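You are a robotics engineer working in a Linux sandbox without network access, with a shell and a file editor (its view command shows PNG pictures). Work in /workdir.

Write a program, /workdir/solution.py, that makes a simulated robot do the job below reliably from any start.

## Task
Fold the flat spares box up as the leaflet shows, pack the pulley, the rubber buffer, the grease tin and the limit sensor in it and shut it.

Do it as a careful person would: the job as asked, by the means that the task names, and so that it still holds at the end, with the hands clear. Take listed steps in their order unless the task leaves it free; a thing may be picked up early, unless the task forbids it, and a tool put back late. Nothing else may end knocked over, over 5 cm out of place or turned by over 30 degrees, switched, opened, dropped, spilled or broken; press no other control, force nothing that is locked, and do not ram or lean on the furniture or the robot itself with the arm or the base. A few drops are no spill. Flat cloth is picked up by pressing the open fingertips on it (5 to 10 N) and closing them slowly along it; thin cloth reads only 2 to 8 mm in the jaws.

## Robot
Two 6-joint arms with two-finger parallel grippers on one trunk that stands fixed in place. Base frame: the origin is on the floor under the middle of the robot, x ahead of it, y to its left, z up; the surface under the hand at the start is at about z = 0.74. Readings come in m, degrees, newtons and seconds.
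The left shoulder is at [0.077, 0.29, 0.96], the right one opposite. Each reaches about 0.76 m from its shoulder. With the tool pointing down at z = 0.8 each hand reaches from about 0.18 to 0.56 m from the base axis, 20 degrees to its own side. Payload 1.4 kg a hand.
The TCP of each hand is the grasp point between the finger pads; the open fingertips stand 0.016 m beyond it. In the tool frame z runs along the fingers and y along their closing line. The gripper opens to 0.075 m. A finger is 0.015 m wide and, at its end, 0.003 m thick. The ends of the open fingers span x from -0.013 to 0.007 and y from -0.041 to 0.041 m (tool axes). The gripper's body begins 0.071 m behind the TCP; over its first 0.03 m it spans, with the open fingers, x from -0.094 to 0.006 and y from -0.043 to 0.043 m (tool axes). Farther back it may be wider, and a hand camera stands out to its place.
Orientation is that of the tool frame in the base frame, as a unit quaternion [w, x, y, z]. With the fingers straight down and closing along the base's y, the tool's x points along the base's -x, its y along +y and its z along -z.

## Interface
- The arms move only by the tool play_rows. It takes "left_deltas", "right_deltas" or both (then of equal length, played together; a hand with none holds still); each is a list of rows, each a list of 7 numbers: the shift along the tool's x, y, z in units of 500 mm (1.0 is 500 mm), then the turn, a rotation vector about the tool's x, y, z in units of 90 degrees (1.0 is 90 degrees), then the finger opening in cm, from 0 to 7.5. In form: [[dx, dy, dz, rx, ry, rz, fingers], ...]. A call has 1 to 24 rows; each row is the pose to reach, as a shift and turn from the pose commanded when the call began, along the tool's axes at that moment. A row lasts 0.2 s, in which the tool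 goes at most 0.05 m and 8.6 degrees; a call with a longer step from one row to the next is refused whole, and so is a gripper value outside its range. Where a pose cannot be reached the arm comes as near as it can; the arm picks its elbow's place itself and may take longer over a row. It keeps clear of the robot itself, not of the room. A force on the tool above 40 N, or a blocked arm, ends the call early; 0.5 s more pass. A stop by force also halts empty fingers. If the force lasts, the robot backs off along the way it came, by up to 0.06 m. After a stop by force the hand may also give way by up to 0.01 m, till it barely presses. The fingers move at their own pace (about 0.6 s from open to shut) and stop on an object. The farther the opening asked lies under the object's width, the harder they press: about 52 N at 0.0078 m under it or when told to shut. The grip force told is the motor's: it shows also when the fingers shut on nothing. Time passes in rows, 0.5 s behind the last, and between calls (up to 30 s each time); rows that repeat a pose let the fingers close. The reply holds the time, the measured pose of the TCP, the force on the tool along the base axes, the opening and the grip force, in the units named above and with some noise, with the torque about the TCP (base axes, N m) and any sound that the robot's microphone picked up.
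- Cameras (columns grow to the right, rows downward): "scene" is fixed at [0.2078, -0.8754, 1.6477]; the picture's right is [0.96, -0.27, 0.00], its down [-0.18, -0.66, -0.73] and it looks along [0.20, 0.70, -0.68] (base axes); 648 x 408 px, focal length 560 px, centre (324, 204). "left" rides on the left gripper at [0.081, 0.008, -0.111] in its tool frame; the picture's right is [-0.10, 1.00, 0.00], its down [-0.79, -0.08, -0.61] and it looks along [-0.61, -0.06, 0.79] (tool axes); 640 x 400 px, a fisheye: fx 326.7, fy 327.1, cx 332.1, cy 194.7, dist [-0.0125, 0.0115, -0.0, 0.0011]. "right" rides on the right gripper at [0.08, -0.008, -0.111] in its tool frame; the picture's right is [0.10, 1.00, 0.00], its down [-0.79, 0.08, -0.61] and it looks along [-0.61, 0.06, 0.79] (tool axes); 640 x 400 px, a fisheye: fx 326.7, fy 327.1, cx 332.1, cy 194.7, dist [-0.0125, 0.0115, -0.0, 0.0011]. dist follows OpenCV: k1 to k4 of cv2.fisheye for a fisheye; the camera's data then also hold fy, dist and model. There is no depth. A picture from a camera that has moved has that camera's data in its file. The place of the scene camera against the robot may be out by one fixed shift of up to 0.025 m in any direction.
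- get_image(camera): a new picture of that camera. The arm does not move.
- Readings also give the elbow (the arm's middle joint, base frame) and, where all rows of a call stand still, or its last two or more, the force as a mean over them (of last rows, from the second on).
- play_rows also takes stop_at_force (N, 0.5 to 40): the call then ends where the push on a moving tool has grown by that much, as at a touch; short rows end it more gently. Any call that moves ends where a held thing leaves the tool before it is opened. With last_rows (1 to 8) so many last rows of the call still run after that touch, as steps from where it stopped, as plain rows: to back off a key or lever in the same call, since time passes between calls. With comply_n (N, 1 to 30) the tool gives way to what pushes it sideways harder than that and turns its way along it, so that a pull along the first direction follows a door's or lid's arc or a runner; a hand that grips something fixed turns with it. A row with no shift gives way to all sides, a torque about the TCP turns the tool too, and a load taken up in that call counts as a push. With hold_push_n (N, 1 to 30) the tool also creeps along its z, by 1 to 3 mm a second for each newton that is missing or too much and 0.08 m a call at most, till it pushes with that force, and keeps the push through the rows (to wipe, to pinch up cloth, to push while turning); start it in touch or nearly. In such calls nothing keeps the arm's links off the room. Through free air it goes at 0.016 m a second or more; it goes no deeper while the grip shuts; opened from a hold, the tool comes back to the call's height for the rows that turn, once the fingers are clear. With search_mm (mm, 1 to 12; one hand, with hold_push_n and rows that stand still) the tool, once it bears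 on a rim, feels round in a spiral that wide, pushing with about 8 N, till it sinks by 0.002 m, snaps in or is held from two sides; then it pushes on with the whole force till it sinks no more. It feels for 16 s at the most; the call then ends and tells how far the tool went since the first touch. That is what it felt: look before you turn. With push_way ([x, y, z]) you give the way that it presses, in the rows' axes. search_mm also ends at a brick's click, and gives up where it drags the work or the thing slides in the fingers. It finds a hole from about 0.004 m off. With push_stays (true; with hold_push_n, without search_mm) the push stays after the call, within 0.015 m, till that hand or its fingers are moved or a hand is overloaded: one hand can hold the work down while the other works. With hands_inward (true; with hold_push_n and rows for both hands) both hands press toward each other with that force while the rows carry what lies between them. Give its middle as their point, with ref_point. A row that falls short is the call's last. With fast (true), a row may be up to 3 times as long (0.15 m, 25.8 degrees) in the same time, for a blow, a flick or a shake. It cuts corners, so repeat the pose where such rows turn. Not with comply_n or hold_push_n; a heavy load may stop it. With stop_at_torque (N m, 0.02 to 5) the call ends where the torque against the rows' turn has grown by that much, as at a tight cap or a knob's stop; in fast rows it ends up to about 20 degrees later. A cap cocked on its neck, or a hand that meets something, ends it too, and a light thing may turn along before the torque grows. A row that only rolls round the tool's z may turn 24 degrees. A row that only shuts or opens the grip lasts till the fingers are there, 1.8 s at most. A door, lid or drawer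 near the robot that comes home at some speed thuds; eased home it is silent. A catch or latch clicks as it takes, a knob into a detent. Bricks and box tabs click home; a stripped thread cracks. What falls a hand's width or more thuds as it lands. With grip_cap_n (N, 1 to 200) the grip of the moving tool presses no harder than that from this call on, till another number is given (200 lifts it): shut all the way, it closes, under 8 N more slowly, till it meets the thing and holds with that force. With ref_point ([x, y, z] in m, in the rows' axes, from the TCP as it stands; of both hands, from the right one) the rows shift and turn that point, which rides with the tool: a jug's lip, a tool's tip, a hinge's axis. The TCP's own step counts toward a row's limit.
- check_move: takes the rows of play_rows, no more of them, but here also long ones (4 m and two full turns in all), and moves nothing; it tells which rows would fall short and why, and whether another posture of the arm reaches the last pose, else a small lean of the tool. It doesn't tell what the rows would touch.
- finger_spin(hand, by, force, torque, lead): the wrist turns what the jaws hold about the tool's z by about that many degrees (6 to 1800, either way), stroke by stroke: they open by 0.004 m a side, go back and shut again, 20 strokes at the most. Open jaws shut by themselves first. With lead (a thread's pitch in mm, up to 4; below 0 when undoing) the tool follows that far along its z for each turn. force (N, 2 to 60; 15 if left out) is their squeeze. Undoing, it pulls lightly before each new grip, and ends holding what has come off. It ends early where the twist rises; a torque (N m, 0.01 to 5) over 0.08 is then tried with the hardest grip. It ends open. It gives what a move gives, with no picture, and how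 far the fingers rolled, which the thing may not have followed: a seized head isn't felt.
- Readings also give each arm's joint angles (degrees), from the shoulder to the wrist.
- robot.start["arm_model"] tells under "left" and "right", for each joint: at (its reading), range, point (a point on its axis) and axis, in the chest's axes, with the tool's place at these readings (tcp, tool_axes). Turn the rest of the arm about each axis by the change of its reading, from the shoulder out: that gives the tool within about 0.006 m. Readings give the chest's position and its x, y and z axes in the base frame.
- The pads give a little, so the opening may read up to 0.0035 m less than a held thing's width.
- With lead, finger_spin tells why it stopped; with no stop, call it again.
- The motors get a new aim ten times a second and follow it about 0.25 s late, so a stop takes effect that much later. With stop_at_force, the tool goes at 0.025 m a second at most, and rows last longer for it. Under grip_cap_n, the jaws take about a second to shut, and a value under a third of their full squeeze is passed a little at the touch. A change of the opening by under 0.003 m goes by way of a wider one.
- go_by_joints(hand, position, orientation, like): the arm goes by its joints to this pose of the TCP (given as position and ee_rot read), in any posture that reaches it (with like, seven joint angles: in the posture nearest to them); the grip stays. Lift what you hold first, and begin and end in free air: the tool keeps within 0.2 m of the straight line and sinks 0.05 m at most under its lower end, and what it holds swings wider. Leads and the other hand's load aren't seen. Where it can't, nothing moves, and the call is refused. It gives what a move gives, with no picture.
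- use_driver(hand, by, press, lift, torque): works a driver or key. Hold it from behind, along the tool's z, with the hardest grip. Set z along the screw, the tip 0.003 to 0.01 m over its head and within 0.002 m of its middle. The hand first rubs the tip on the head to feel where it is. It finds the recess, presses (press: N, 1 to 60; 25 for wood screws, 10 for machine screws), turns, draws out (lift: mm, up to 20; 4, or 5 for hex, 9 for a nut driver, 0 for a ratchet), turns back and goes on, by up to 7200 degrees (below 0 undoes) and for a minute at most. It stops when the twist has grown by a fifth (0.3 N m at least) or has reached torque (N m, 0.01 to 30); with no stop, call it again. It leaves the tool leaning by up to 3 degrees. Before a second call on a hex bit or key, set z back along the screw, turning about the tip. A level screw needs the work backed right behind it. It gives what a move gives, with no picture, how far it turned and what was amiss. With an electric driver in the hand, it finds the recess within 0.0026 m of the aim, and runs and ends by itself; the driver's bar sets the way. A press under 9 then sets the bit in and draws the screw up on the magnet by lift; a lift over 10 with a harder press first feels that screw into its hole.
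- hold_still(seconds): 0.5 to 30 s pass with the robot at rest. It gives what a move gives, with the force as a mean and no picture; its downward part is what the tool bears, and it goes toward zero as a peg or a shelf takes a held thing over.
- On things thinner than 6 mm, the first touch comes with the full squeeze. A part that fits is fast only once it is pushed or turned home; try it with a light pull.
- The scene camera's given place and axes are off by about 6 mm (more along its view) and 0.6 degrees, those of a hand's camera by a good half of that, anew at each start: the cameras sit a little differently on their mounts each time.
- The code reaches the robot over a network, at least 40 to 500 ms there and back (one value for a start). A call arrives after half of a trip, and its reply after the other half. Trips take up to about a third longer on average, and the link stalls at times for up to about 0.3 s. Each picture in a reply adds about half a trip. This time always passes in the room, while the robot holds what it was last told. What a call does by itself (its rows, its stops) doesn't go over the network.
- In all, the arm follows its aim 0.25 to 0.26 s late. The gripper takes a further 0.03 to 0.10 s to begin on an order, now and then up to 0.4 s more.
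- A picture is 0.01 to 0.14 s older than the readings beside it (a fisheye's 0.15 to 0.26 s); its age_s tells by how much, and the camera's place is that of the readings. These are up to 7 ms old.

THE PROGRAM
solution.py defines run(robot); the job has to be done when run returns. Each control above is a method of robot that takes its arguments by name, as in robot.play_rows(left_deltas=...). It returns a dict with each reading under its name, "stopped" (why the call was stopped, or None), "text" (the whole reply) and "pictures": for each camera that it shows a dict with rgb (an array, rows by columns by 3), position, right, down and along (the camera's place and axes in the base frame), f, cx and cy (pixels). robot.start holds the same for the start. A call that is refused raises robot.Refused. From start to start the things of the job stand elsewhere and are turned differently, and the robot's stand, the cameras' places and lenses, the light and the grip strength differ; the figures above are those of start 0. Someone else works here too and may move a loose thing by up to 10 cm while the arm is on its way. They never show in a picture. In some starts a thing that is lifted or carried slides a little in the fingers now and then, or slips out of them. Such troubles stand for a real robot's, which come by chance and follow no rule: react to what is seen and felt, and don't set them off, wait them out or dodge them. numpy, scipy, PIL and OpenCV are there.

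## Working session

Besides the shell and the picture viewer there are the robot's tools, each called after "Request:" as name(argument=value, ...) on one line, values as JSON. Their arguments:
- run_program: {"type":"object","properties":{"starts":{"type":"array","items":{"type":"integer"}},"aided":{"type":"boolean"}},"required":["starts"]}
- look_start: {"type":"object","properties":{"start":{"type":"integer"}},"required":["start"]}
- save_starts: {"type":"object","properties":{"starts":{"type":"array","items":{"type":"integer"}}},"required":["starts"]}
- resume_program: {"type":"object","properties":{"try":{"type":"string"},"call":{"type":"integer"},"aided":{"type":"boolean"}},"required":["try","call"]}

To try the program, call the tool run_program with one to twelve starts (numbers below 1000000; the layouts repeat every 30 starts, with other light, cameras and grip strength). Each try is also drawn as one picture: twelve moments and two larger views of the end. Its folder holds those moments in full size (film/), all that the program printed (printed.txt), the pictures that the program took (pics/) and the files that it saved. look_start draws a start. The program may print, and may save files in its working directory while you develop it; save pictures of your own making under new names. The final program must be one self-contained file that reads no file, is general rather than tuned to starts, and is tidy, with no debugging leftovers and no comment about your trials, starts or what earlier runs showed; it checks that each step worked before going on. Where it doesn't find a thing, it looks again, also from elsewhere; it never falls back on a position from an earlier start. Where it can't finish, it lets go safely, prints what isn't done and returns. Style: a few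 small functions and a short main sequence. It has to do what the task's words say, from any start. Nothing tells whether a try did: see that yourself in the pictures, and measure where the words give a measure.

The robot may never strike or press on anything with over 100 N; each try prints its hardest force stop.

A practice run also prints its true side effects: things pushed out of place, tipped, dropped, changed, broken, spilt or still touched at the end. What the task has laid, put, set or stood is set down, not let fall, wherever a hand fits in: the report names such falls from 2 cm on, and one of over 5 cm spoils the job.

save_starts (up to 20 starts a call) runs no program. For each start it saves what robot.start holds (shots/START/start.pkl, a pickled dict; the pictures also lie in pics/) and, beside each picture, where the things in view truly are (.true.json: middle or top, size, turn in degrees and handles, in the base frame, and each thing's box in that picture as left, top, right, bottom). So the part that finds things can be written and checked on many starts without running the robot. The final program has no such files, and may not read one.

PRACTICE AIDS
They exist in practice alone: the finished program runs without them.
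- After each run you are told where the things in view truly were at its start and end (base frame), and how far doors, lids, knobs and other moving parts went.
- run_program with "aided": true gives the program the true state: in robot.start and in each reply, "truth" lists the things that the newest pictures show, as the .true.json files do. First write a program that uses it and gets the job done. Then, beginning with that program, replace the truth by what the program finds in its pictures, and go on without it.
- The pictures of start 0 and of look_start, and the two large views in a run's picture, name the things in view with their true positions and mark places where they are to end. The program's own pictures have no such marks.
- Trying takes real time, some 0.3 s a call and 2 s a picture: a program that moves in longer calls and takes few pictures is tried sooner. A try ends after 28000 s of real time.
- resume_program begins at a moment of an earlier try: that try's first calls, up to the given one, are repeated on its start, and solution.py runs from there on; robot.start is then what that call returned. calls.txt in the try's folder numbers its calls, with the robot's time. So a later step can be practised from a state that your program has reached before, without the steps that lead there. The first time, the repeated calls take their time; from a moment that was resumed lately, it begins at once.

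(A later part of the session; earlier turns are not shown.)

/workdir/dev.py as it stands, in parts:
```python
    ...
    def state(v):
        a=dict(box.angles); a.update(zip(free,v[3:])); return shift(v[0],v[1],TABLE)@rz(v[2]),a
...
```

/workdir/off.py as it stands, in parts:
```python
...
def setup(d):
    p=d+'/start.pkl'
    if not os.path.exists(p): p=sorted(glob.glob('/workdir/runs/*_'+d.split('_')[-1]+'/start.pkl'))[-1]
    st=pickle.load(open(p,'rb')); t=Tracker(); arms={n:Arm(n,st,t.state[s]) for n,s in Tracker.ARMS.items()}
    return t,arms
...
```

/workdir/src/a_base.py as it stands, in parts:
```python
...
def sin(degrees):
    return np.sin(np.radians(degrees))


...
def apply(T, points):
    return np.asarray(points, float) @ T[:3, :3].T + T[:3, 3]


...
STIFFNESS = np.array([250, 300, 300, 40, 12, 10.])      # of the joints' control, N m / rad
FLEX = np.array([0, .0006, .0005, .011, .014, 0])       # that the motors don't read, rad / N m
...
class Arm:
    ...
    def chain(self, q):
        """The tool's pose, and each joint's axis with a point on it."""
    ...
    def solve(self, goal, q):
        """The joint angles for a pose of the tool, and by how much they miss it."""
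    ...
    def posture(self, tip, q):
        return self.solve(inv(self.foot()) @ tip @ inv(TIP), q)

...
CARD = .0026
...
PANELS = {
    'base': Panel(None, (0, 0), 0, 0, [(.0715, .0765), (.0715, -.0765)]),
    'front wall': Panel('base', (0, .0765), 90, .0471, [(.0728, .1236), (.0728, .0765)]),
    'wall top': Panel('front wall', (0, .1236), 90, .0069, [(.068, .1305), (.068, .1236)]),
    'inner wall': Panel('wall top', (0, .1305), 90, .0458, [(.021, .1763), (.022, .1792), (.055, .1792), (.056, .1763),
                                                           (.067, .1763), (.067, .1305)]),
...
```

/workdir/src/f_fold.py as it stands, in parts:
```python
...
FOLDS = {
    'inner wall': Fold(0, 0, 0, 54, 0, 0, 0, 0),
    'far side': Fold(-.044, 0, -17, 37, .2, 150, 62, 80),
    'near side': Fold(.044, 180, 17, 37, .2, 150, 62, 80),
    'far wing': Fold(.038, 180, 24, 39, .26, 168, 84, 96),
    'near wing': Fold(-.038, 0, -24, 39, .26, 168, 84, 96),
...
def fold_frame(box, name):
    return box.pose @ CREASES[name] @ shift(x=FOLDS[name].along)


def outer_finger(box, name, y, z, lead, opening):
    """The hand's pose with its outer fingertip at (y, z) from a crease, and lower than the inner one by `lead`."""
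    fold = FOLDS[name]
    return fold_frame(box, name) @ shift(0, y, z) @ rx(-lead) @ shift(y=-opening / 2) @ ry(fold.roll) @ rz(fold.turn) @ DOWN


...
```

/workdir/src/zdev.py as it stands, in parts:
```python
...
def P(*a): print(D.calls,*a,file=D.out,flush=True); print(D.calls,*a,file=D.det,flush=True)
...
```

```bash
cd /workdir && grep -h " pry \|lift_edge" runs/059_start26/det.txt | cut -c1-112 | head -70
```

```text
24 lift_edge | L [-36 155 52] lag[1 -0 -1] w60.0 F[0 -0 3] want[0 0 0] | r [-3 -163 1] lag[4 1 0] w0.0 F[-2 -1 1
25 lift_edge l 0.98 d[-3 -1 1] inner=-1(0)  
26 pry | L [1 149 18] lag[-1 -0 0] w73.9 F[-6 1 2] want[0 0 0] | r [-4 -164 1] lag[4 2 0] w0.0 F[-2 0 12] want[0
27 pry | L [-0 139 2] lag[2 1 -0] w73.7 F[0 0 19] want[-0 2 17] | R [-4 -163 1] lag[4 1 0] w0.0 F[-4 -1 12] want
28 pry | L [-1 148 0] lag[3 -9 2] w50.8 F[1 3 17] want[-0 2 17] | r [-4 -163 1] lag[4 1 0] w0.0 F[-3 -1 12] want
29 pry | L [-4 138 14] lag[6 1 2] w28.1 F[1 -0 8] want[0 0 14] | R [-4 -164 1] lag[4 2 0] w0.0 F[3 1 13] want[0 
30 pry | L [-35 155 52] lag[0 -1 -1] w59.7 F[7 -2 -2] want[0 0 0] | r [-4 -164 1] lag[4 1 0] w0.0 F[2 1 13] want
31 pry l 0.98 d[-1 0 -0] inner=7(8)  
31    pry inner wall lead 5.5 () excess 5.0
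36 lift_edge | L [95 77 41] lag[2 0 0] w59.7 F[0 1 3] want[0 0 0] | r [-9 -58 -1] lag[2 1 -0] w0.0 F[0 1 20] wan
37 lift_edge l 0.93 d[-1 0 -0] FS=-1(0)  
38 pry | L [90 43 21] lag[0 1 -1] w74.8 F[-10 4 1] want[0 0 0] | r [-11 -58 -1] lag[2 1 -0] w0.0 F[-0 1 20] want
39 pry | L [83 45 2] lag[-3 0 0] w74.5 F[1 0 20] want[2 0 17] | R [-11 -57 -1] lag[2 1 0] w0.0 F[1 1 20] want[-1
40 pry | L [89 45 1] lag[-10 0 2] w50.2 F[3 1 17] want[2 0 17] | r [-11 -58 -1] lag[2 2 0] w0.0 F[1 -0 21] want[
41 pry | L [88 44 15] lag[-4 2 -1] w44.1 F[4 0 8] want[0 0 14] | R [-11 -58 -1] lag[2 1 0] w0.0 F[-0 -0 22] want
42 pry | L [97 78 41] lag[-1 -1 -0] w60.6 F[-8 2 1] want[0 0 0] | r [-11 -58 -1] lag[2 2 0] w0.0 F[-1 0 22] want
43 pry l 0.97 d[-0 1 -0] FS=11(12)  
43    pry far side lead 5.5 () excess 3.0
53 lift_edge | L [-99 80 40] lag[2 -2 1] w60.3 F[0 -0 3] want[0 0 0] | r [-12 -58 -2] lag[1 2 0] w0.0 F[-0 1 23]
54 lift_edge l 0.98 d[2 -2 1] NS=1(0)  
55 pry | L [-93 46 19] lag[3 -2 1] w75.1 F[-3 2 3] want[0 0 0] | r [-11 -60 -1] lag[1 2 0] w0.0 F[0 1 23] want[0
56 pry | L [-91 50 2] lag[10 -5 2] w74.8 F[1 -1 26] want[-2 0 17] | R [-12 -59 -2] lag[0 1 0] w0.0 F[-2 -1 24] w
57 pry | L [-94 49 2] lag[13 -4 2] w64.4 F[-2 -0 26] want[-2 0 17] | r [-12 -59 -2] lag[1 1 0] w0.0 F[-2 -1 24] 
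58 pry | L [-78 50 11] lag[-2 -6 4] w33.6 F[-4 0 8] want[0 0 14] | R [-12 -59 -1] lag[2 1 0] w0.0 F[-1 -2 22] wa
59 pry | L [-98 78 41] lag[2 -0 0] w60.3 F[5 -2 -2] want[0 0 0] | r [-12 -59 -1] lag[2 1 0] w0.0 F[-1 -1 22] wan
60 pry l 0.99 d[0 2 -0] NS=2(0)  
60    pry near side lead 5.5 () excess 17.2
61 pry | L [-92 44 20] lag[2 0 0] w75.1 F[-3 3 2] want[0 0 0] | r [-11 -57 -1] lag[2 1 0] w0.0 F[-2 -1 23] want[
62 pry | L [-92 49 3] lag[10 -4 2] w74.8 F[1 -0 25] want[-2 0 17] | R [-11 -57 -2] lag[1 1 0] w0.0 F[-3 -1 24] w
63 pry | L [-97 49 2] lag[15 -4 3] w58.0 F[-6 0 24] want[-2 0 17] | r [-11 -57 -2] lag[1 1 0] w0.0 F[-1 -1 24] w
64 pry | L [-80 50 11] lag[-2 -6 4] w27.3 F[-0 -0 8] want[0 0 14] | R [-11 -57 -1] lag[1 2 0] w0.0 F[0 1 22] wan
65 pry | L [-98 79 41] lag[1 -1 -0] w60.0 F[4 -3 -2] want[0 0 0] | r [-11 -57 -1] lag[1 2 0] w0.0 F[-1 -1 23] wa
66 pry l 0.97 d[1 -1 0] NS=1(0)  
66    pry near side lead 6.3 () excess 10.8
67 pry | L [-92 45 19] lag[1 -1 1] w75.1 F[-3 3 2] want[0 0 0] | r [-10 -58 -1] lag[1 1 0] w0.0 F[-0 0 22] want[
68 pry | L [-90 49 2] lag[9 -4 2] w74.8 F[0 -1 27] want[-2 0 17] | R [-11 -57 -2] lag[1 1 0] w0.0 F[-2 -1 24] wa
69 pry | L [-94 48 2] lag[13 -3 2] w64.1 F[-4 2 26] want[-2 0 17] | r [-11 -57 -2] lag[1 1 0] w0.0 F[-1 -1 24] w
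70 pry | L [-73 49 9] lag[-7 -5 7] w18.0 F[-1 -1 6] want[0 0 14] | R [-10 -58 -1] lag[1 1 0] w0.0 F[1 -0 23] wan
71 pry | L [-98 79 40] lag[1 -1 1] w59.7 F[4 -2 -2] want[0 0 0] | r [-10 -58 -1] lag[1 1 0] w0.0 F[-1 -1 21] wan
72 pry l 0.98 d[0 1 -0] NS=1(0)  
72    pry near side lead 5.5 () excess 16.9
73 pry | L [-92 45 19] lag[2 -1 1] w75.1 F[-4 4 2] want[0 0 0] | r [-10 -57 -1] lag[1 2 0] w0.0 F[0 -0 22] want[
74 pry | L [-88 49 2] lag[7 -4 1] w74.8 F[-1 1 25] want[-2 0 17] | R [-12 -57 -2] lag[2 1 1] w0.0 F[1 1 22] want
75 pry | L [-91 49 2] lag[9 -4 2] w65.0 F[-3 0 27] want[-2 0 17] | r [-12 -57 -2] lag[2 1 0] w0.0 F[1 0 22] want
76 pry | L [-75 50 12] lag[-4 -6 4] w36.0 F[-3 -1 9] want[0 0 14] | R [-11 -57 -1] lag[2 1 0] w0.0 F[-1 -0 21] w
77 pry | L [-97 78 41] lag[0 -0 0] w59.7 F[3 -0 -2] want[0 0 0] | r [-11 -57 -1] lag[2 1 0] w0.0 F[-0 -0 22] wan
78 pry l 0.97 d[-1 0 -0] NS=1(0)  
78    pry near side lead 4.7 () excess 17.8
79 pry | L [-94 46 19] lag[3 -2 2] w74.5 F[-3 4 2] want[0 0 0] | r [-11 -57 -1] lag[2 2 0] w0.0 F[-0 -1 23] want
80 pry | L [-90 48 4] lag[8 -2 2] w74.5 F[-1 2 26] want[-2 0 17] | R [-12 -57 -2] lag[1 1 0] w0.0 F[-2 -2 23] wa
81 pry | L [-97 48 2] lag[16 -3 3] w49.9 F[-3 -0 24] want[-2 0 17] | r [-13 -57 -2] lag[2 1 0] w0.0 F[1 0 22] wa
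82 pry | L [-82 49 9] lag[-4 -5 5] w22.6 F[-2 1 6] want[0 0 14] | R [-11 -57 -1] lag[2 1 0] w0.0 F[-2 -2 22] wan
83 pry | L [-98 79 41] lag[1 -1 0] w60.3 F[4 -3 -1] want[0 0 0] | r [-11 -57 -1] lag[2 1 0] w0.0 F[-1 -1 22] wan
84 pry l 0.98 d[1 -1 0] NS=1(0)  
84    pry near side lead 7.0 () excess 2.7
101 lift_edge | L [-98 78 40] lag[1 -1 1] w60.0 F[-0 1 3] want[0 0 0] | r [-11 -57 -1] lag[3 1 -0] w0.0 F[1 -1 2
102 lift_edge l 0.97 d[-3 2 0] NS=1(0)  
103 pry | L [-91 44 20] lag[1 -0 0] w74.5 F[2 -0 2] want[0 0 0] | r [-13 -55 -1] lag[3 1 -0] w0.0 F[2 -0 22] wan
104 pry | L [-83 47 3] lag[1 -2 1] w74.2 F[0 -0 26] want[-2 0 17] | R [-13 -55 -1] lag[2 1 0] w0.0 F[-1 -1 25] w
105 pry | L [-91 47 2] lag[10 -2 2] w51.3 F[-2 0 24] want[-2 0 17] | r [-13 -55 -1] lag[2 1 0] w0.0 F[-1 -1 24] 
106 pry | L [-89 48 15] lag[4 -3 -1] w43.2 F[2 -3 14] want[0 0 14] | R [-13 -55 -1] lag[3 1 -0] w0.0 F[-1 -2 24]
107 pry | L [-97 77 42] lag[-0 0 -1] w60.0 F[5 -3 -1] want[0 0 0] | r [-13 -55 -1] lag[3 1 -0] w0.0 F[-1 -1 24] 
108 pry l 0.98 d[-0 -0 -0] NS=11(11)  
108    pry near side lead 5.5 () excess 4.1
```

```bash
cd /workdir && cat > /tmp/c.py <<'E'
import sys; sys.path.insert(0,'/workdir')
from off import *
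np.set_printoptions(precision=1,suppress=True,formatter=None)
t,arms=setup('runs/059_start26')
def case(name,arm,xy,N=17,inw=2,lead=5.5,level=0):
    box=t.box; box.state[:]=0; box.state[:2]=xy
    fold,length=FOLDS[name],PANELS[name].length
    frame,opening,corner=fold_frame(box,name),min(.075,length+.028),.005*abs(sin(fold.roll))
    T=outer_finger(box,name,length,corner-CARD/2,lead,opening); F=frame[:3,:3]@(0,-inw,-N)
    q=arm.posture(T,arm.zero)[0]; _,ax,p=arm.chain(q); C=np.diag(1/STIFFNESS+FLEX)
    J=lambda P:np.cross(ax,P-p).T
    f=[apply(T,(0,s*opening/2,0)) for s in(1,-1)]; f.sort(key=lambda P:P[2]); Jo,Ji=J(f[0]),J(f[1]); gap=f[1][2]-f[0][2]-CARD
    dq=C@J(T[:3,3]).T@F
    Fo=np.linalg.solve(Jo@C@Jo.T,Jo@dq); drop=-(Ji@(dq-C@Jo.T@Fo))[2]
    out=f'{name}: outer only {frame[:3,:3].T@Fo} inner drop {drop*1e3:.1f} of {gap*1e3:.1f}'
    if drop>gap:
        A=np.r_[Jo,Ji[2:]]; x=np.linalg.solve(A@C@A.T,A@dq+[0,0,0,gap]); out+=f' both {frame[:3,:3].T@x[:3]} inner {x[3]:.1f}'
    print(out)
for name,a,xy in(('inner wall','left',(.355,.03)),('far side','left',(.355,.03)),('near side','left',(.355,.03)),('far wing','right',(.355,.11)),('near wing','right',(.355,.11)),('flap','right',(.355,.11))):
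    case(name,arms[a],xy)
E
python3 /tmp/c.py; grep -n "def pry" -A32 seq.py | head -60
```

```text
inner wall: outer only [  0.1   0.8 -16.7] inner drop 0.6 of 4.5
far side: outer only [ -0.1   0.5 -17.1] inner drop 0.3 of 4.6
near side: outer only [ -0.3   0.7 -16.5] inner drop 0.3 of 4.6
far wing: outer only [ -0.1   0.4 -17.3] inner drop 0.3 of 3.8
near wing: outer only [  0.2   0.4 -16.2] inner drop 0.3 of 3.8
flap: outer only [ -0.1   0.6 -16.8] inner drop 0.5 of 3.8
49:def pry(b,arm,name,along,turn,lead=5.5,roll=0,cap=10,press=17,top=30,gap=.008,inside=.020):
50-    H=b.box.crease(name)@shift(x=along); L=PANELS[name][3]
51-    w=min(.075,L+gap+inside)
52-    def way(z=0,force=0,grip=w,rows=1):
53-        return Way(H@shift(0,L+gap,-CARD/2+z)@rx(-lead)@shift(y=-w/2)@ry(roll)@rz(turn)@DOWN,grip,-force*Z,rows)
54-    go(b,arm,way(.03),grip_cap_n=cap)
55-    b.move({arm:[way(0),way(0,press,rows=2)]},speed=.06,settle=1)
56-    b.move({arm:[way(0,press,0)]},settle=2)
57-    w=arm.width; now=inv(H)@arm.tip(); tag=f'pry {name} lead {lead:.1f} w-L={1000*(w-L):.1f} y={1000*(now[1,3]+w/2-L):.1f} tilt={np.degrees(np.arcsin(-now[1,2])):.1f} Fz={arm.force[2]:.0f}'
58-    excess=w-L
59-    if -.008<excess<.012:
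60-        pivot=H@shift(0,L-w-.001,CARD/2); start=H@shift(0,L-w/2,0)@rx(-np.degrees(CARD/w))@ry(roll)@rz(turn)@DOWN
61-        b.move({arm:[Way(pivot@rx(a)@inv(pivot)@start,0,-(press-4)*Z) for a in np.linspace(0,top,6)[1:]]},settle=1)
62-    b.say(tag+f' then w-L={1000*(arm.width-L):.1f}')
63-    T=arm.way.tip; w=min(.075,arm.width+.014)
64-    b.move({arm:[Way(T,w,arm.way.force*.7),Way(T,w,rows=2),Way(H@shift(0,L/2,.05)@ry(roll)@rz(turn)@DOWN,w)]},grip_cap_n=200); b.look()
65-    return excess
66-def sweep(b,arm,name,along,turn,roll=0,top=168,width=.146,w=.055,trace=False):
67-    H=b.box.crease(name)@shift(x=along); L=PANELS[name][3]; a0=b.box.angles[name]
68-    bite=np.clip(L*sin(a0),.003,.011)
69-    def at(y,z,lead,F=(0,0,0),rows=1): return Way(H@shift(0,y,z)@rx(-lead)@shift(y=-w/2)@ry(roll)@rz(turn)@DOWN,w,H[:3,:3]@F,rows)
70-    def way(a,back=0,dz=0,push=1):
71-        radial=np.array([0,cos(a),sin(a)]); tangent=np.array([0,-sin(a),cos(a)])
72-        F=tangent*moment(a,width)/L*np.clip((a-a0)/15,0,1)-radial*np.interp(a,[20,50,80],[6,4,0])
73-        return at(L*cos(a)+.0013*sin(a)+back,L*sin(a)-np.interp(a,[a0,60],[bite,.012])+dz,np.interp(a,[60,120],[8,3]),F*push)
74-    b.hover(arm,[way(a0,.007,.035,0)])
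75-    both(b,arm,[way(a0,.007,-.001,0),way(a0,0,-.001,0),way(a0,0,-.001)._replace(rows=2)],speed=.06,settle=1); b.say('in',arm)
76-    if trace:
77-        for a in np.linspace(a0,90,11)[1:]: both(b,arm,[way(a)],settle=1); b.say(f'{a:.0f}',arm)
78-    else: both(b,arm,[way(a) for a in np.linspace(a0,90,11)[1:]],settle=1); b.say('90',arm)
79-    if top<120:
80-        both(b,arm,[way(a) for a in (97,top-6)],settle=2); b.say('top',arm)
81-        both(b,arm,[way(a,push=0) for a in (90,70)]+[way(55,.006,.03,0)]); b.look(); b.say('off'); return
```

```bash
cd /workdir && grep -n "^def " seq.py | tr '\n' ' '; echo; sed -n '/^def roll_wall/,/^def [a-z_]*(/p' seq.py | cut -c1-220; grep "roll_inner\|pinch_side\|let_up" runs/059_start6/det.txt | sed -n 3,18p | cut -c1-170;  grep "roll_inner\|pinch_side" runs/059_start26/det.txt | head -13 | cut -c1-170
```

```text
4:def up(way,dz): return Way(shift(z=dz)@way.tip,way.grip) 5:def upright(T,height): 9:def lift_off(b,arms,dz=.06): 11:def go(b,arm,way,height=.08,**kw): 18:def park(b,arm): 21:def drag(b): 33:def hold(b,arm,place,lean,force=20): 38:def unhold(b,arm): 41:def brace(holder,ways,share=.7): 45:def both(b,arm,ways,**kw): 48:def moment(angle,width): return width*np.interp(angle,[0,20,90,150],[0,.65,.8,.95]) 49:def pry(b,arm,name,along,turn,lead=5.5,roll=0,cap=10,press=17,top=30,gap=.008,inside=.020): 66:def sweep(b,arm,name,along,turn,roll=0,top=168,width=.146,w=.055,trace=False): 91:def lift_edge(b,arm,name,along,turn,lead=4.4,**kw): 95:def raise_panel(b,arm,name,along,turn,top=168,roll=0,width=.146,w=.055,**kw): 98:def ear(b,arm,name,top=135): 112:def wall_edge(f,d): 115:def raise_wall(b,arm,w=.025): 127:def pinch_side(b,arm,name,y=-.05): 134:def roll_wall(b,arm,along=0): 155:def wall_way(P,z,w,rows=1): return Way(P@shift(0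,.073,z)@DOWN,w,rows=rows) 156:def grip_wall(b,arm): 159:def free_wall(b,arm): 162:def slide(b,arm,goal): 165:def lid_frame(f,l): return rx(f)@shift(y=.0471)@rx(l) 166:def lift_lid(b,arm): 173:def lid_way(b,f,l,tilt,w=.075,back=0,push=1,bite=.025,rows=1): 177:def raise_lid(b,arm): 183:def crush_ear(b,arm,name,top=174,r=.04): 193:def corner_way(b,out,w,rows=1,press=0): return Way(b.box.pose@shift(-.0715,.05,.032)@rx(-48)@shift(z=out)@rz(-90)@DOWN,w,-press*Z,rows) 194:def grip_corner(b,arm): 197:def free_corner(b,arm): 200:def tuck_way(H,f,l,g,D=.04,E=.025,w=None,tilt=None,press=1.5,rows=1): 205:def backstop(b,arm): 208:def grasp_pose(arm,p,heading,lean): return pose(p)@rz(heading)@ry(-lean)@DOWN 209:def least_lean(arm,p,heading): 213:def pack(b,name,slot): 227:def press_wall(b,arm,lean=46,force=9): 230:def flap_way(H,f,l,g,tilt,E=.014,back=0,dz=0,push=3.5,rows=1): 234:def rub_lid(b,arm): 241:def flap_way(H,f,l,g,tilt,E=.012,back=0,dz=0,push=3.5,rows=1,w=.05): 245:def rub_lid(b,arm): 252:def lift_lid(b,arm): 259:def lift_lid(b,arm): 267:def shut(b): 281:def tuck(b): 290:def corner(H,slope,tilt,w,D=.04,press=0,rows=1,f=88): 293:def tuck(b,D=.038): 303:def on_lid(H,slope,r,lean=38,w=.03,F=(0,0,0),rows=1,f=87): 306:def tuck(b): 317:def on_flap(H,slope,g,E=.024,out=0,push=0,rows=1,lean=38): 320:def shut(b): 330:def tuck(b,r=.055): 
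def roll_wall(b,arm,along=0):
    H=b.box.crease('front wall')@shift(x=along); d0=b.box.angles['wall top']+b.box.angles['inner wall']; f0=b.box.angles['front wall']
    def way(f,d,lean,w=None,back=0,dz=0,push=1,rows=1):
        E,n=wall_edge(f,d); s=max(f+d,75)
        A=E-.011*np.array([0,cos(s),sin(s)])+np.array([0,np.interp(f+d,[120,180],[.003,0])+back,dz])
        if w is None: w=(.0013-A[1])/cos(lean)
        F=n*np.interp(f+d,[50,80,120,160,200,230],[0,1.2,1.5,2.8,2.8,0])*push
        return Way(H@pose(A)@rx(-lean)@shift(y=w/2)@DOWN,w,H[:3,:3]@F,rows)
    go(b,arm,way(f0,d0,25,.06,.025,.03,0))
    both(b,arm,[way(f0,d0,25,.06,.015,0,0)]+[way(f,d,25,.055) for f,d in zip(np.linspace(f0,78,5),np.linspace(d0,65,5))],speed=.08,settle=1); b.say('up',arm)
    both(b,arm,[way(82,78,24,.05,push=1.4),way(86,88,22,.045,push=2,rows=2)],speed=.06,settle=1); b.say('over',arm)
    unhold(b,b.right); b.say('free',arm)
    off=pinch_side(b,b.right,'far side'); b.move({b.right:off},grip_cap_n=200); b.say('released',arm)
    off=pinch_side(b,b.right,'near side'); b.save('held')
    b.move({arm:[way(90,d,l,rows=2) for d,l in ((95,21),(105,18),(120,13))]},speed=.06,settle=1); b.say('120',arm)
    b.move({arm:[way(90,d,l,rows=2) for d,l in ((135,8),(148,5),(160,3))]},speed=.06,settle=1); b.say('down',arm)
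    k=way(90,180,0)
    b.move({arm:[k._replace(rows=3),k._replace(grip=0)]},settle=2,grip_cap_n=30); b.say('pinch',arm); b.look()
    b.move({b.right:off},grip_cap_n=200)
    b.move({arm:[k._replace(grip=.03),Way(shift(z=.07)@k.tip,.03)]},grip_cap_n=200); b.look(); b.say('off')

def wall_way(P,z,w,rows=1): return Way(P@shift(0,.073,z)@DOWN,w,rows=rows)
106 let_up | L [4 77 68] lag[-5 2 1] w0.0 F[-1 -0 -3] want[0 0 0] | r [-39 -85 86] lag[-0 1 0] w0.0 F[-1 -0 -3] want[0 0 0]
127 roll_inner_wall | L [0 194 76] lag[-0 -0 -0] w60.0 F[-2 -0 2] want[0 0 0] | r [-5 -35 -0] lag[1 1 -1] w0.0 F[-1 -1 21] want[0 0 18]
128 roll_inner_wall | L [-2 85 63] lag[2 -1 1] w54.8 F[-7 4 3] want[0 1 2] | R [-5 -34 0] lag[2 1 -1] w0.0 F[-2 -2 20] want[-0 -1 18]
129 roll_inner_wall | L [-1 57 51] lag[1 5 -2] w45.2 F[-5 1 7] want[0 1 6] | R [-5 -35 -0] lag[1 1 -1] w0.0 F[2 0 21] want[-0 -0 18]
130 let_up | l [-1 57 50] lag[1 6 -1] w44.9 F[-6 2 6] want[0 1 6] | R [1 -46 69] lag[-4 -2 1] w0.0 F[0 1 -3] want[0 0 0]
131 pinch_side | l [-0 58 50] lag[1 5 -1] w44.9 F[-3 -0 5] want[0 1 6] | R [77 -50 76] lag[0 0 -1] w44.9 F[-8 -5 1] want[0 0 0]
132 pinch_side | l [-0 58 50] lag[1 5 -1] w44.9 F[-3 1 6] want[0 1 6] | R [77 -50 23] lag[0 0 -1] w44.9 F[-1 1 2] want[0 0 0]
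133 pinch_side | l [1 59 50] lag[-0 4 -0] w44.9 F[-2 0 5] want[0 1 6] | R [71 -49 23] lag[1 -1 -1] w2.6 F[5 3 -2] want[0 0 0]
134 roll_inner_wall | l [0 59 49] lag[-0 4 -0] w44.9 F[-1 0 5] want[0 1 6] | R [75 -50 75] lag[-1 -0 0] w40.3 F[0 0 -4] want[0 0 0]
135 pinch_side | l [0 59 49] lag[-0 4 0] w44.9 F[-1 -0 5] want[0 1 6] | R [-79 -51 76] lag[1 1 -1] w44.1 F[5 5 -1] want[0 0 0]
136 pinch_side | l [0 59 49] lag[-0 4 0] w44.9 F[-1 -1 4] want[0 1 6] | R [-78 -50 22] lag[0 0 -0] w44.1 F[1 -0 4] want[0 0 0]
137 pinch_side | l [1 61 48] lag[-1 1 1] w44.9 F[-2 -0 5] want[0 1 6] | R [-72 -51 22] lag[1 1 -0] w10.4 F[-3 -1 2] want[0 0 0]
138 roll_inner_wall | L [-2 60 8] lag[2 0 -5] w34.8 F[0 1 9] want[0 0 0] | r [-71 -50 22] lag[-0 0 -0] w2.3 F[-4 -3 1] want[0 0 0]
139 roll_inner_wall | L [1 70 3] lag[-1 3 -0] w20.9 F[5 -5 -2] want[0 0 0] | r [-70 -48 23] lag[-1 -2 -1] w2.3 F[-3 -1 1] want[0 0 0]
140 roll_inner_wall | L [0 65 81] lag[-0 -2 -1] w33.3 F[1 1 0] want[0 0 0] | R [-74 -50 76] lag[-0 -0 -1] w40.0 F[3 2 -3] want[0 0 0]
141 roll_inner_wall | l [-0 64 81] lag[0 -1 -1] w30.7 F[-1 1 0] want[0 0 0] | R [-53 -272 120] lag[-0 1 -0] w40.0 F[-6 -1 -1] want[0 0 0]
154 roll_inner_wall | L [-0 194 74] lag[0 -1 -0] w59.4 F[-1 -0 2] want[0 0 0] | r [-7 -32 -0] lag[2 2 -0] w0.0 F[-1 -1 21] want[0 0 18]
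155 roll_inner_wall | L [-2 84 63] lag[2 -1 2] w54.5 F[-5 2 2] want[0 1 2] | R [-8 -31 -0] lag[3 2 -0] w0.0 F[1 0 19] want[-0 -1 18]
156 roll_inner_wall | L [-1 58 50] lag[1 5 -0] w45.5 F[4 -2 6] want[-0 1 6] | R [-8 -31 -1] lag[3 2 0] w0.0 F[-3 -3 19] want[-0 -0 18]
158 pinch_side | l [-1 59 49] lag[1 4 -0] w45.2 F[2 -1 6] want[-0 1 6] | R [78 -50 76] lag[-1 -0 -1] w45.2 F[-2 -0 2] want[0 0 0]
159 pinch_side | l [-1 59 49] lag[1 4 -0] w45.2 F[2 -1 5] want[-0 1 6] | R [76 -50 23] lag[2 -0 -1] w45.2 F[-0 -1 4] want[0 0 0]
160 pinch_side | l [0 59 49] lag[0 4 0] w45.2 F[2 -1 5] want[-0 1 6] | R [72 -49 23] lag[-0 -1 -1] w3.2 F[4 2 -2] want[0 0 0]
161 roll_inner_wall | l [1 59 48] lag[-0 3 1] w44.9 F[2 -0 4] want[-0 1 6] | R [74 -50 74] lag[0 0 1] w40.3 F[0 1 -4] want[0 0 0]
162 pinch_side | l [0 60 48] lag[-0 3 1] w44.9 F[1 -2 3] want[-0 1 6] | R [-79 -52 74] lag[2 2 1] w44.1 F[5 5 -1] want[0 0 0]
163 pinch_side | l [1 60 48] lag[-0 3 1] w44.9 F[1 -0 5] want[-0 1 6] | R [-78 -51 22] lag[1 1 0] w44.1 F[-1 0 3] want[0 0 0]
164 pinch_side | l [1 62 47] lag[-1 1 2] w44.9 F[0 -1 4] want[-0 1 6] | R [-73 -51 21] lag[2 1 1] w12.5 F[-4 -3 2] want[0 0 0]
165 roll_inner_wall | L [-1 62 3] lag[1 -1 -0] w35.4 F[0 1 5] want[0 0 0] | r [-72 -50 21] lag[1 -0 1] w2.3 F[1 1 2] want[0 0 0]
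166 roll_inner_wall | L [1 70 3] lag[-1 2 -0] w34.5 F[4 -4 0] want[0 0 0] | r [-72 -50 21] lag[0 -0 1] w2.3 F[1 1 1] want[0 0 0]
167 roll_inner_wall | L [1 61 79] lag[-1 1 1] w34.2 F[0 1 -3] want[0 0 0] | R [-75 -51 75] lag[0 1 0] w40.0 F[1 1 -4] want[0 0 0]
```

```bash
cd /workdir && ls runs/059_start26/film | head -20; grep -l "roll_wall\|pinch " runs/0[3-5]*/out.txt | tail -8; grep -h " 120\| down \| pinch \| over \| off " $(grep -l " pinch " runs/0[3-5]*/out.txt | tail -3) | cut -c1-230 | tail -24
```

```text
00_0s.png
01_25s.png
02_43s.png
03_70s.png
04_91s.png
05_121s.png
06_149s.png
07_192s.png
08_233s.png
09_296s.png
10_350s.png
11_418s.png
```

```bash
cd /workdir && grep -l "pinch" runs/0*/*.txt | tail -8; for f in $(grep -l "pinch" runs/0[2-5]*/printed.txt runs/0[2-5]*/log.txt 2>/dev/null| tail -3); do echo $f; grep " 120\|down\|pinch\|over\|off" $f | cut -c1-230 | tail -8; done; grep -n " 16[3-7] \|^16[3-7]" runs/059_start26/calls.txt | cut -c1-150
```

```text
runs/025_start26/out.txt
runs/026_start26/out.txt
runs/027_start26/out.txt
runs/028_start26/out.txt
runs/029_start26/out.txt
runs/059_start17/det.txt
runs/059_start26/det.txt
runs/059_start6/det.txt
163:163 341.7 s play_rows
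164:164 343.6 s play_rows
165:165 347.5 s play_rows
166:166 350.1 s play_rows
167:167 352.3 s play_rows
```

```bash
cd /workdir && for r in 25 26 27 28 29; do echo $r; grep " 120\|down\|pinch\|over\|off\|seat\|click" runs/0${r}_start26/out.txt | cut -c1-250 | tail -7; done; python3 -c "
import cv2,numpy as np
a=cv2.imread('runs/059_start26/film/10_350s.png'); print(a.shape); cv2.imwrite('v/a.png',a)"
```

```text
25
98 off  FS=66 NS=68 FFE=62 NFE=65 FBE=64 NBE=66 inner=12 B[346.4 28.7] -5.7 
103 over [0.3 27.0 50.0] w24.6 F[-0.7 0.1 22.8] FS=81 NS=82 FFE=139 NFE=135 FBE=64 NBE=66 front=95 top=46 inner=41 B[346.5 28.7] -5.6 
105 off  FS=72 NS=73 FFE=72 NFE=72 FBE=64 NBE=66 front=47 top=23 inner=20 B[346.4 28.7] -5.6 
108 over [-4.7 59.8 46.4] w42.6 F[1.6 5.4 19.3] FS=76 NS=76 FFE=124 NFE=124 FBE=64 NBE=66 front=97 top=40 inner=35 B[346.4 28.6] -5.7 
109 down [-6.1 58.2 49.4] w29.6 F[-1.6 5.3 13.3] FS=77 NS=77 FFE=127 NFE=129 FBE=64 NBE=66 front=97 top=42 inner=37 B[346.4 28.6] -5.6 
110 pinch [-6.3 60.0 49.5] w30.4 F[0.2 4.1 16.8] FS=78 NS=77 FFE=128 NFE=130 FBE=64 NBE=66 front=96 top=46 inner=32 B[346.4 28.5] -5.7 
113 off  FS=78 NS=78 FFE=129 NFE=130 FBE=64 NBE=66 front=96 top=46 inner=33 B[346.2 28.1] -5.7 
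26
104 off  FS=64 NS=61 FFE=71 NFE=69 FBE=72 NBE=69 front=29 top=20 inner=19 B[346.3 28.7] -5.6 
107 over [-3.1 59.4 52.3] w44.9 F[-3.8 1.7 6.9] FS=70 NS=68 FFE=116 NFE=118 FBE=72 NBE=69 front=94 top=35 inner=34 B[346.4 28.8] -5.6 
116 120 [-2.5 59.4 32.8] w39.1 F[-6.6 3.5 4.4] FS=87 NS=91 FFE=94 NFE=90 FBE=72 NBE=69 front=90 top=69 inner=42 B[346.9 27.6] -6.0 
117 down [-2.3 67.3 22.1] w21.7 F[0.9 -0.2 -0.3] FS=90 NS=91 FFE=90 NFE=90 FBE=72 NBE=69 front=89 top=97 inner=56 B[346.9 27.5] -6.0 
118 pinch [-2.8 68.8 20.9] w17.4 F[-3.1 4.8 11.1] FS=90 NS=91 FFE=90 NFE=90 FBE=72 NBE=69 front=89 top=96 inner=63 B[346.9 27.2] -6.0 
122 off  FS=89 NS=89 FFE=89 NFE=89 FBE=72 NBE=69 front=87 top=86 inner=53 back=2 B[350.2 37.4] -6.2 t12
27
117 120 [-2.5 59.3 32.7] w38.9 g1 F[-5.5 2.3 4.7] FS=87 NS=91 FFE=94 NFE=90 FBE=72 NBE=69 front=90 top=69 inner=42 B[347.0 27.6] -5.9 
118 down [-2.0 64.4 22.6] w25.5 g3 F[-5.9 4.2 4.8] FS=90 NS=91 FFE=90 NFE=90 FBE=72 NBE=69 front=89 top=97 inner=47 B[346.9 27.5] -5.9 
120 pinch [-0.9 69.2 16.2] w19.1 g31 F[-3.3 2.0 5.3] FS=90 NS=91 FFE=90 NFE=90 FBE=72 NBE=69 front=89 top=94 inner=66 B[347.0 27.4] -5.9 
122 pinch [-0.9 69.3 16.2] w19.1 g30 F[-2.7 1.7 5.6] FS=90 NS=91 FFE=90 NFE=90 FBE=72 NBE=69 front=89 top=93 inner=67 B[347.0 27.4] -5.9 
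123 pinch [-1.4 68.5 16.2] w17.7 g51 F[3.4 -0.6 5.8] FS=89 NS=91 FFE=90 NFE=90 FBE=72 NBE=69 front=89 top=87 inner=76 B[347.0 27.3] -5.9 
28
117 120 [-2.5 59.3 32.7] w38.9 g1 F[-5.5 2.3 4.7] FS=87 NS=91 FFE=94 NFE=90 FBE=72 NBE=69 front=90 top=69 inner=42 B[347.0 27.6] -5.9 
118 down [-1.8 60.5 6.3] w33.9 g1 F[-1.3 1.1 5.2] FS=90 NS=91 FFE=90 NFE=90 FBE=72 NBE=69 front=89 top=97 inner=50 B[346.9 27.5] -6.0 
120 pinch [-1.4 73.0 3.6] w8.7 g35 F[3.8 -2.1 1.7] FS=88 NS=92 FFE=90 NFE=90 FBE=72 NBE=69 front=90 top=74 inner=106 B[346.4 27.9] -5.5 
122 pinch [-1.5 73.0 3.5] w8.7 g34 F[0.0 0.2 1.3] FS=88 NS=92 FFE=90 NFE=90 FBE=72 NBE=69 front=90 top=74 inner=106 B[346.4 27.9] -5.5 
29
117 120 [-2.5 59.3 32.7] w38.9 g1 F[-5.5 2.3 4.7] FS=87 NS=91 FFE=94 NFE=90 FBE=72 NBE=69 front=90 top=69 inner=42 B[347.0 27.6] -5.9 
118 down [-1.8 60.5 6.3] w33.9 g1 F[-1.3 1.1 5.2] FS=90 NS=91 FFE=90 NFE=90 FBE=72 NBE=69 front=89 top=97 inner=50 B[346.9 27.5] -6.0 
120 pinch [-1.4 73.0 3.6] w8.7 g35 F[3.8 -2.1 1.7] FS=88 NS=92 FFE=90 NFE=90 FBE=72 NBE=69 front=90 top=74 inner=106 B[346.4 27.9] -5.5 
SAVE pinched 124
132 off  FS=89 NS=92 FFE=90 NFE=90 FBE=72 NBE=69 front=90 top=79 inner=100 B[344.8 23.4] -6.1 
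(400, 640, 3)
```

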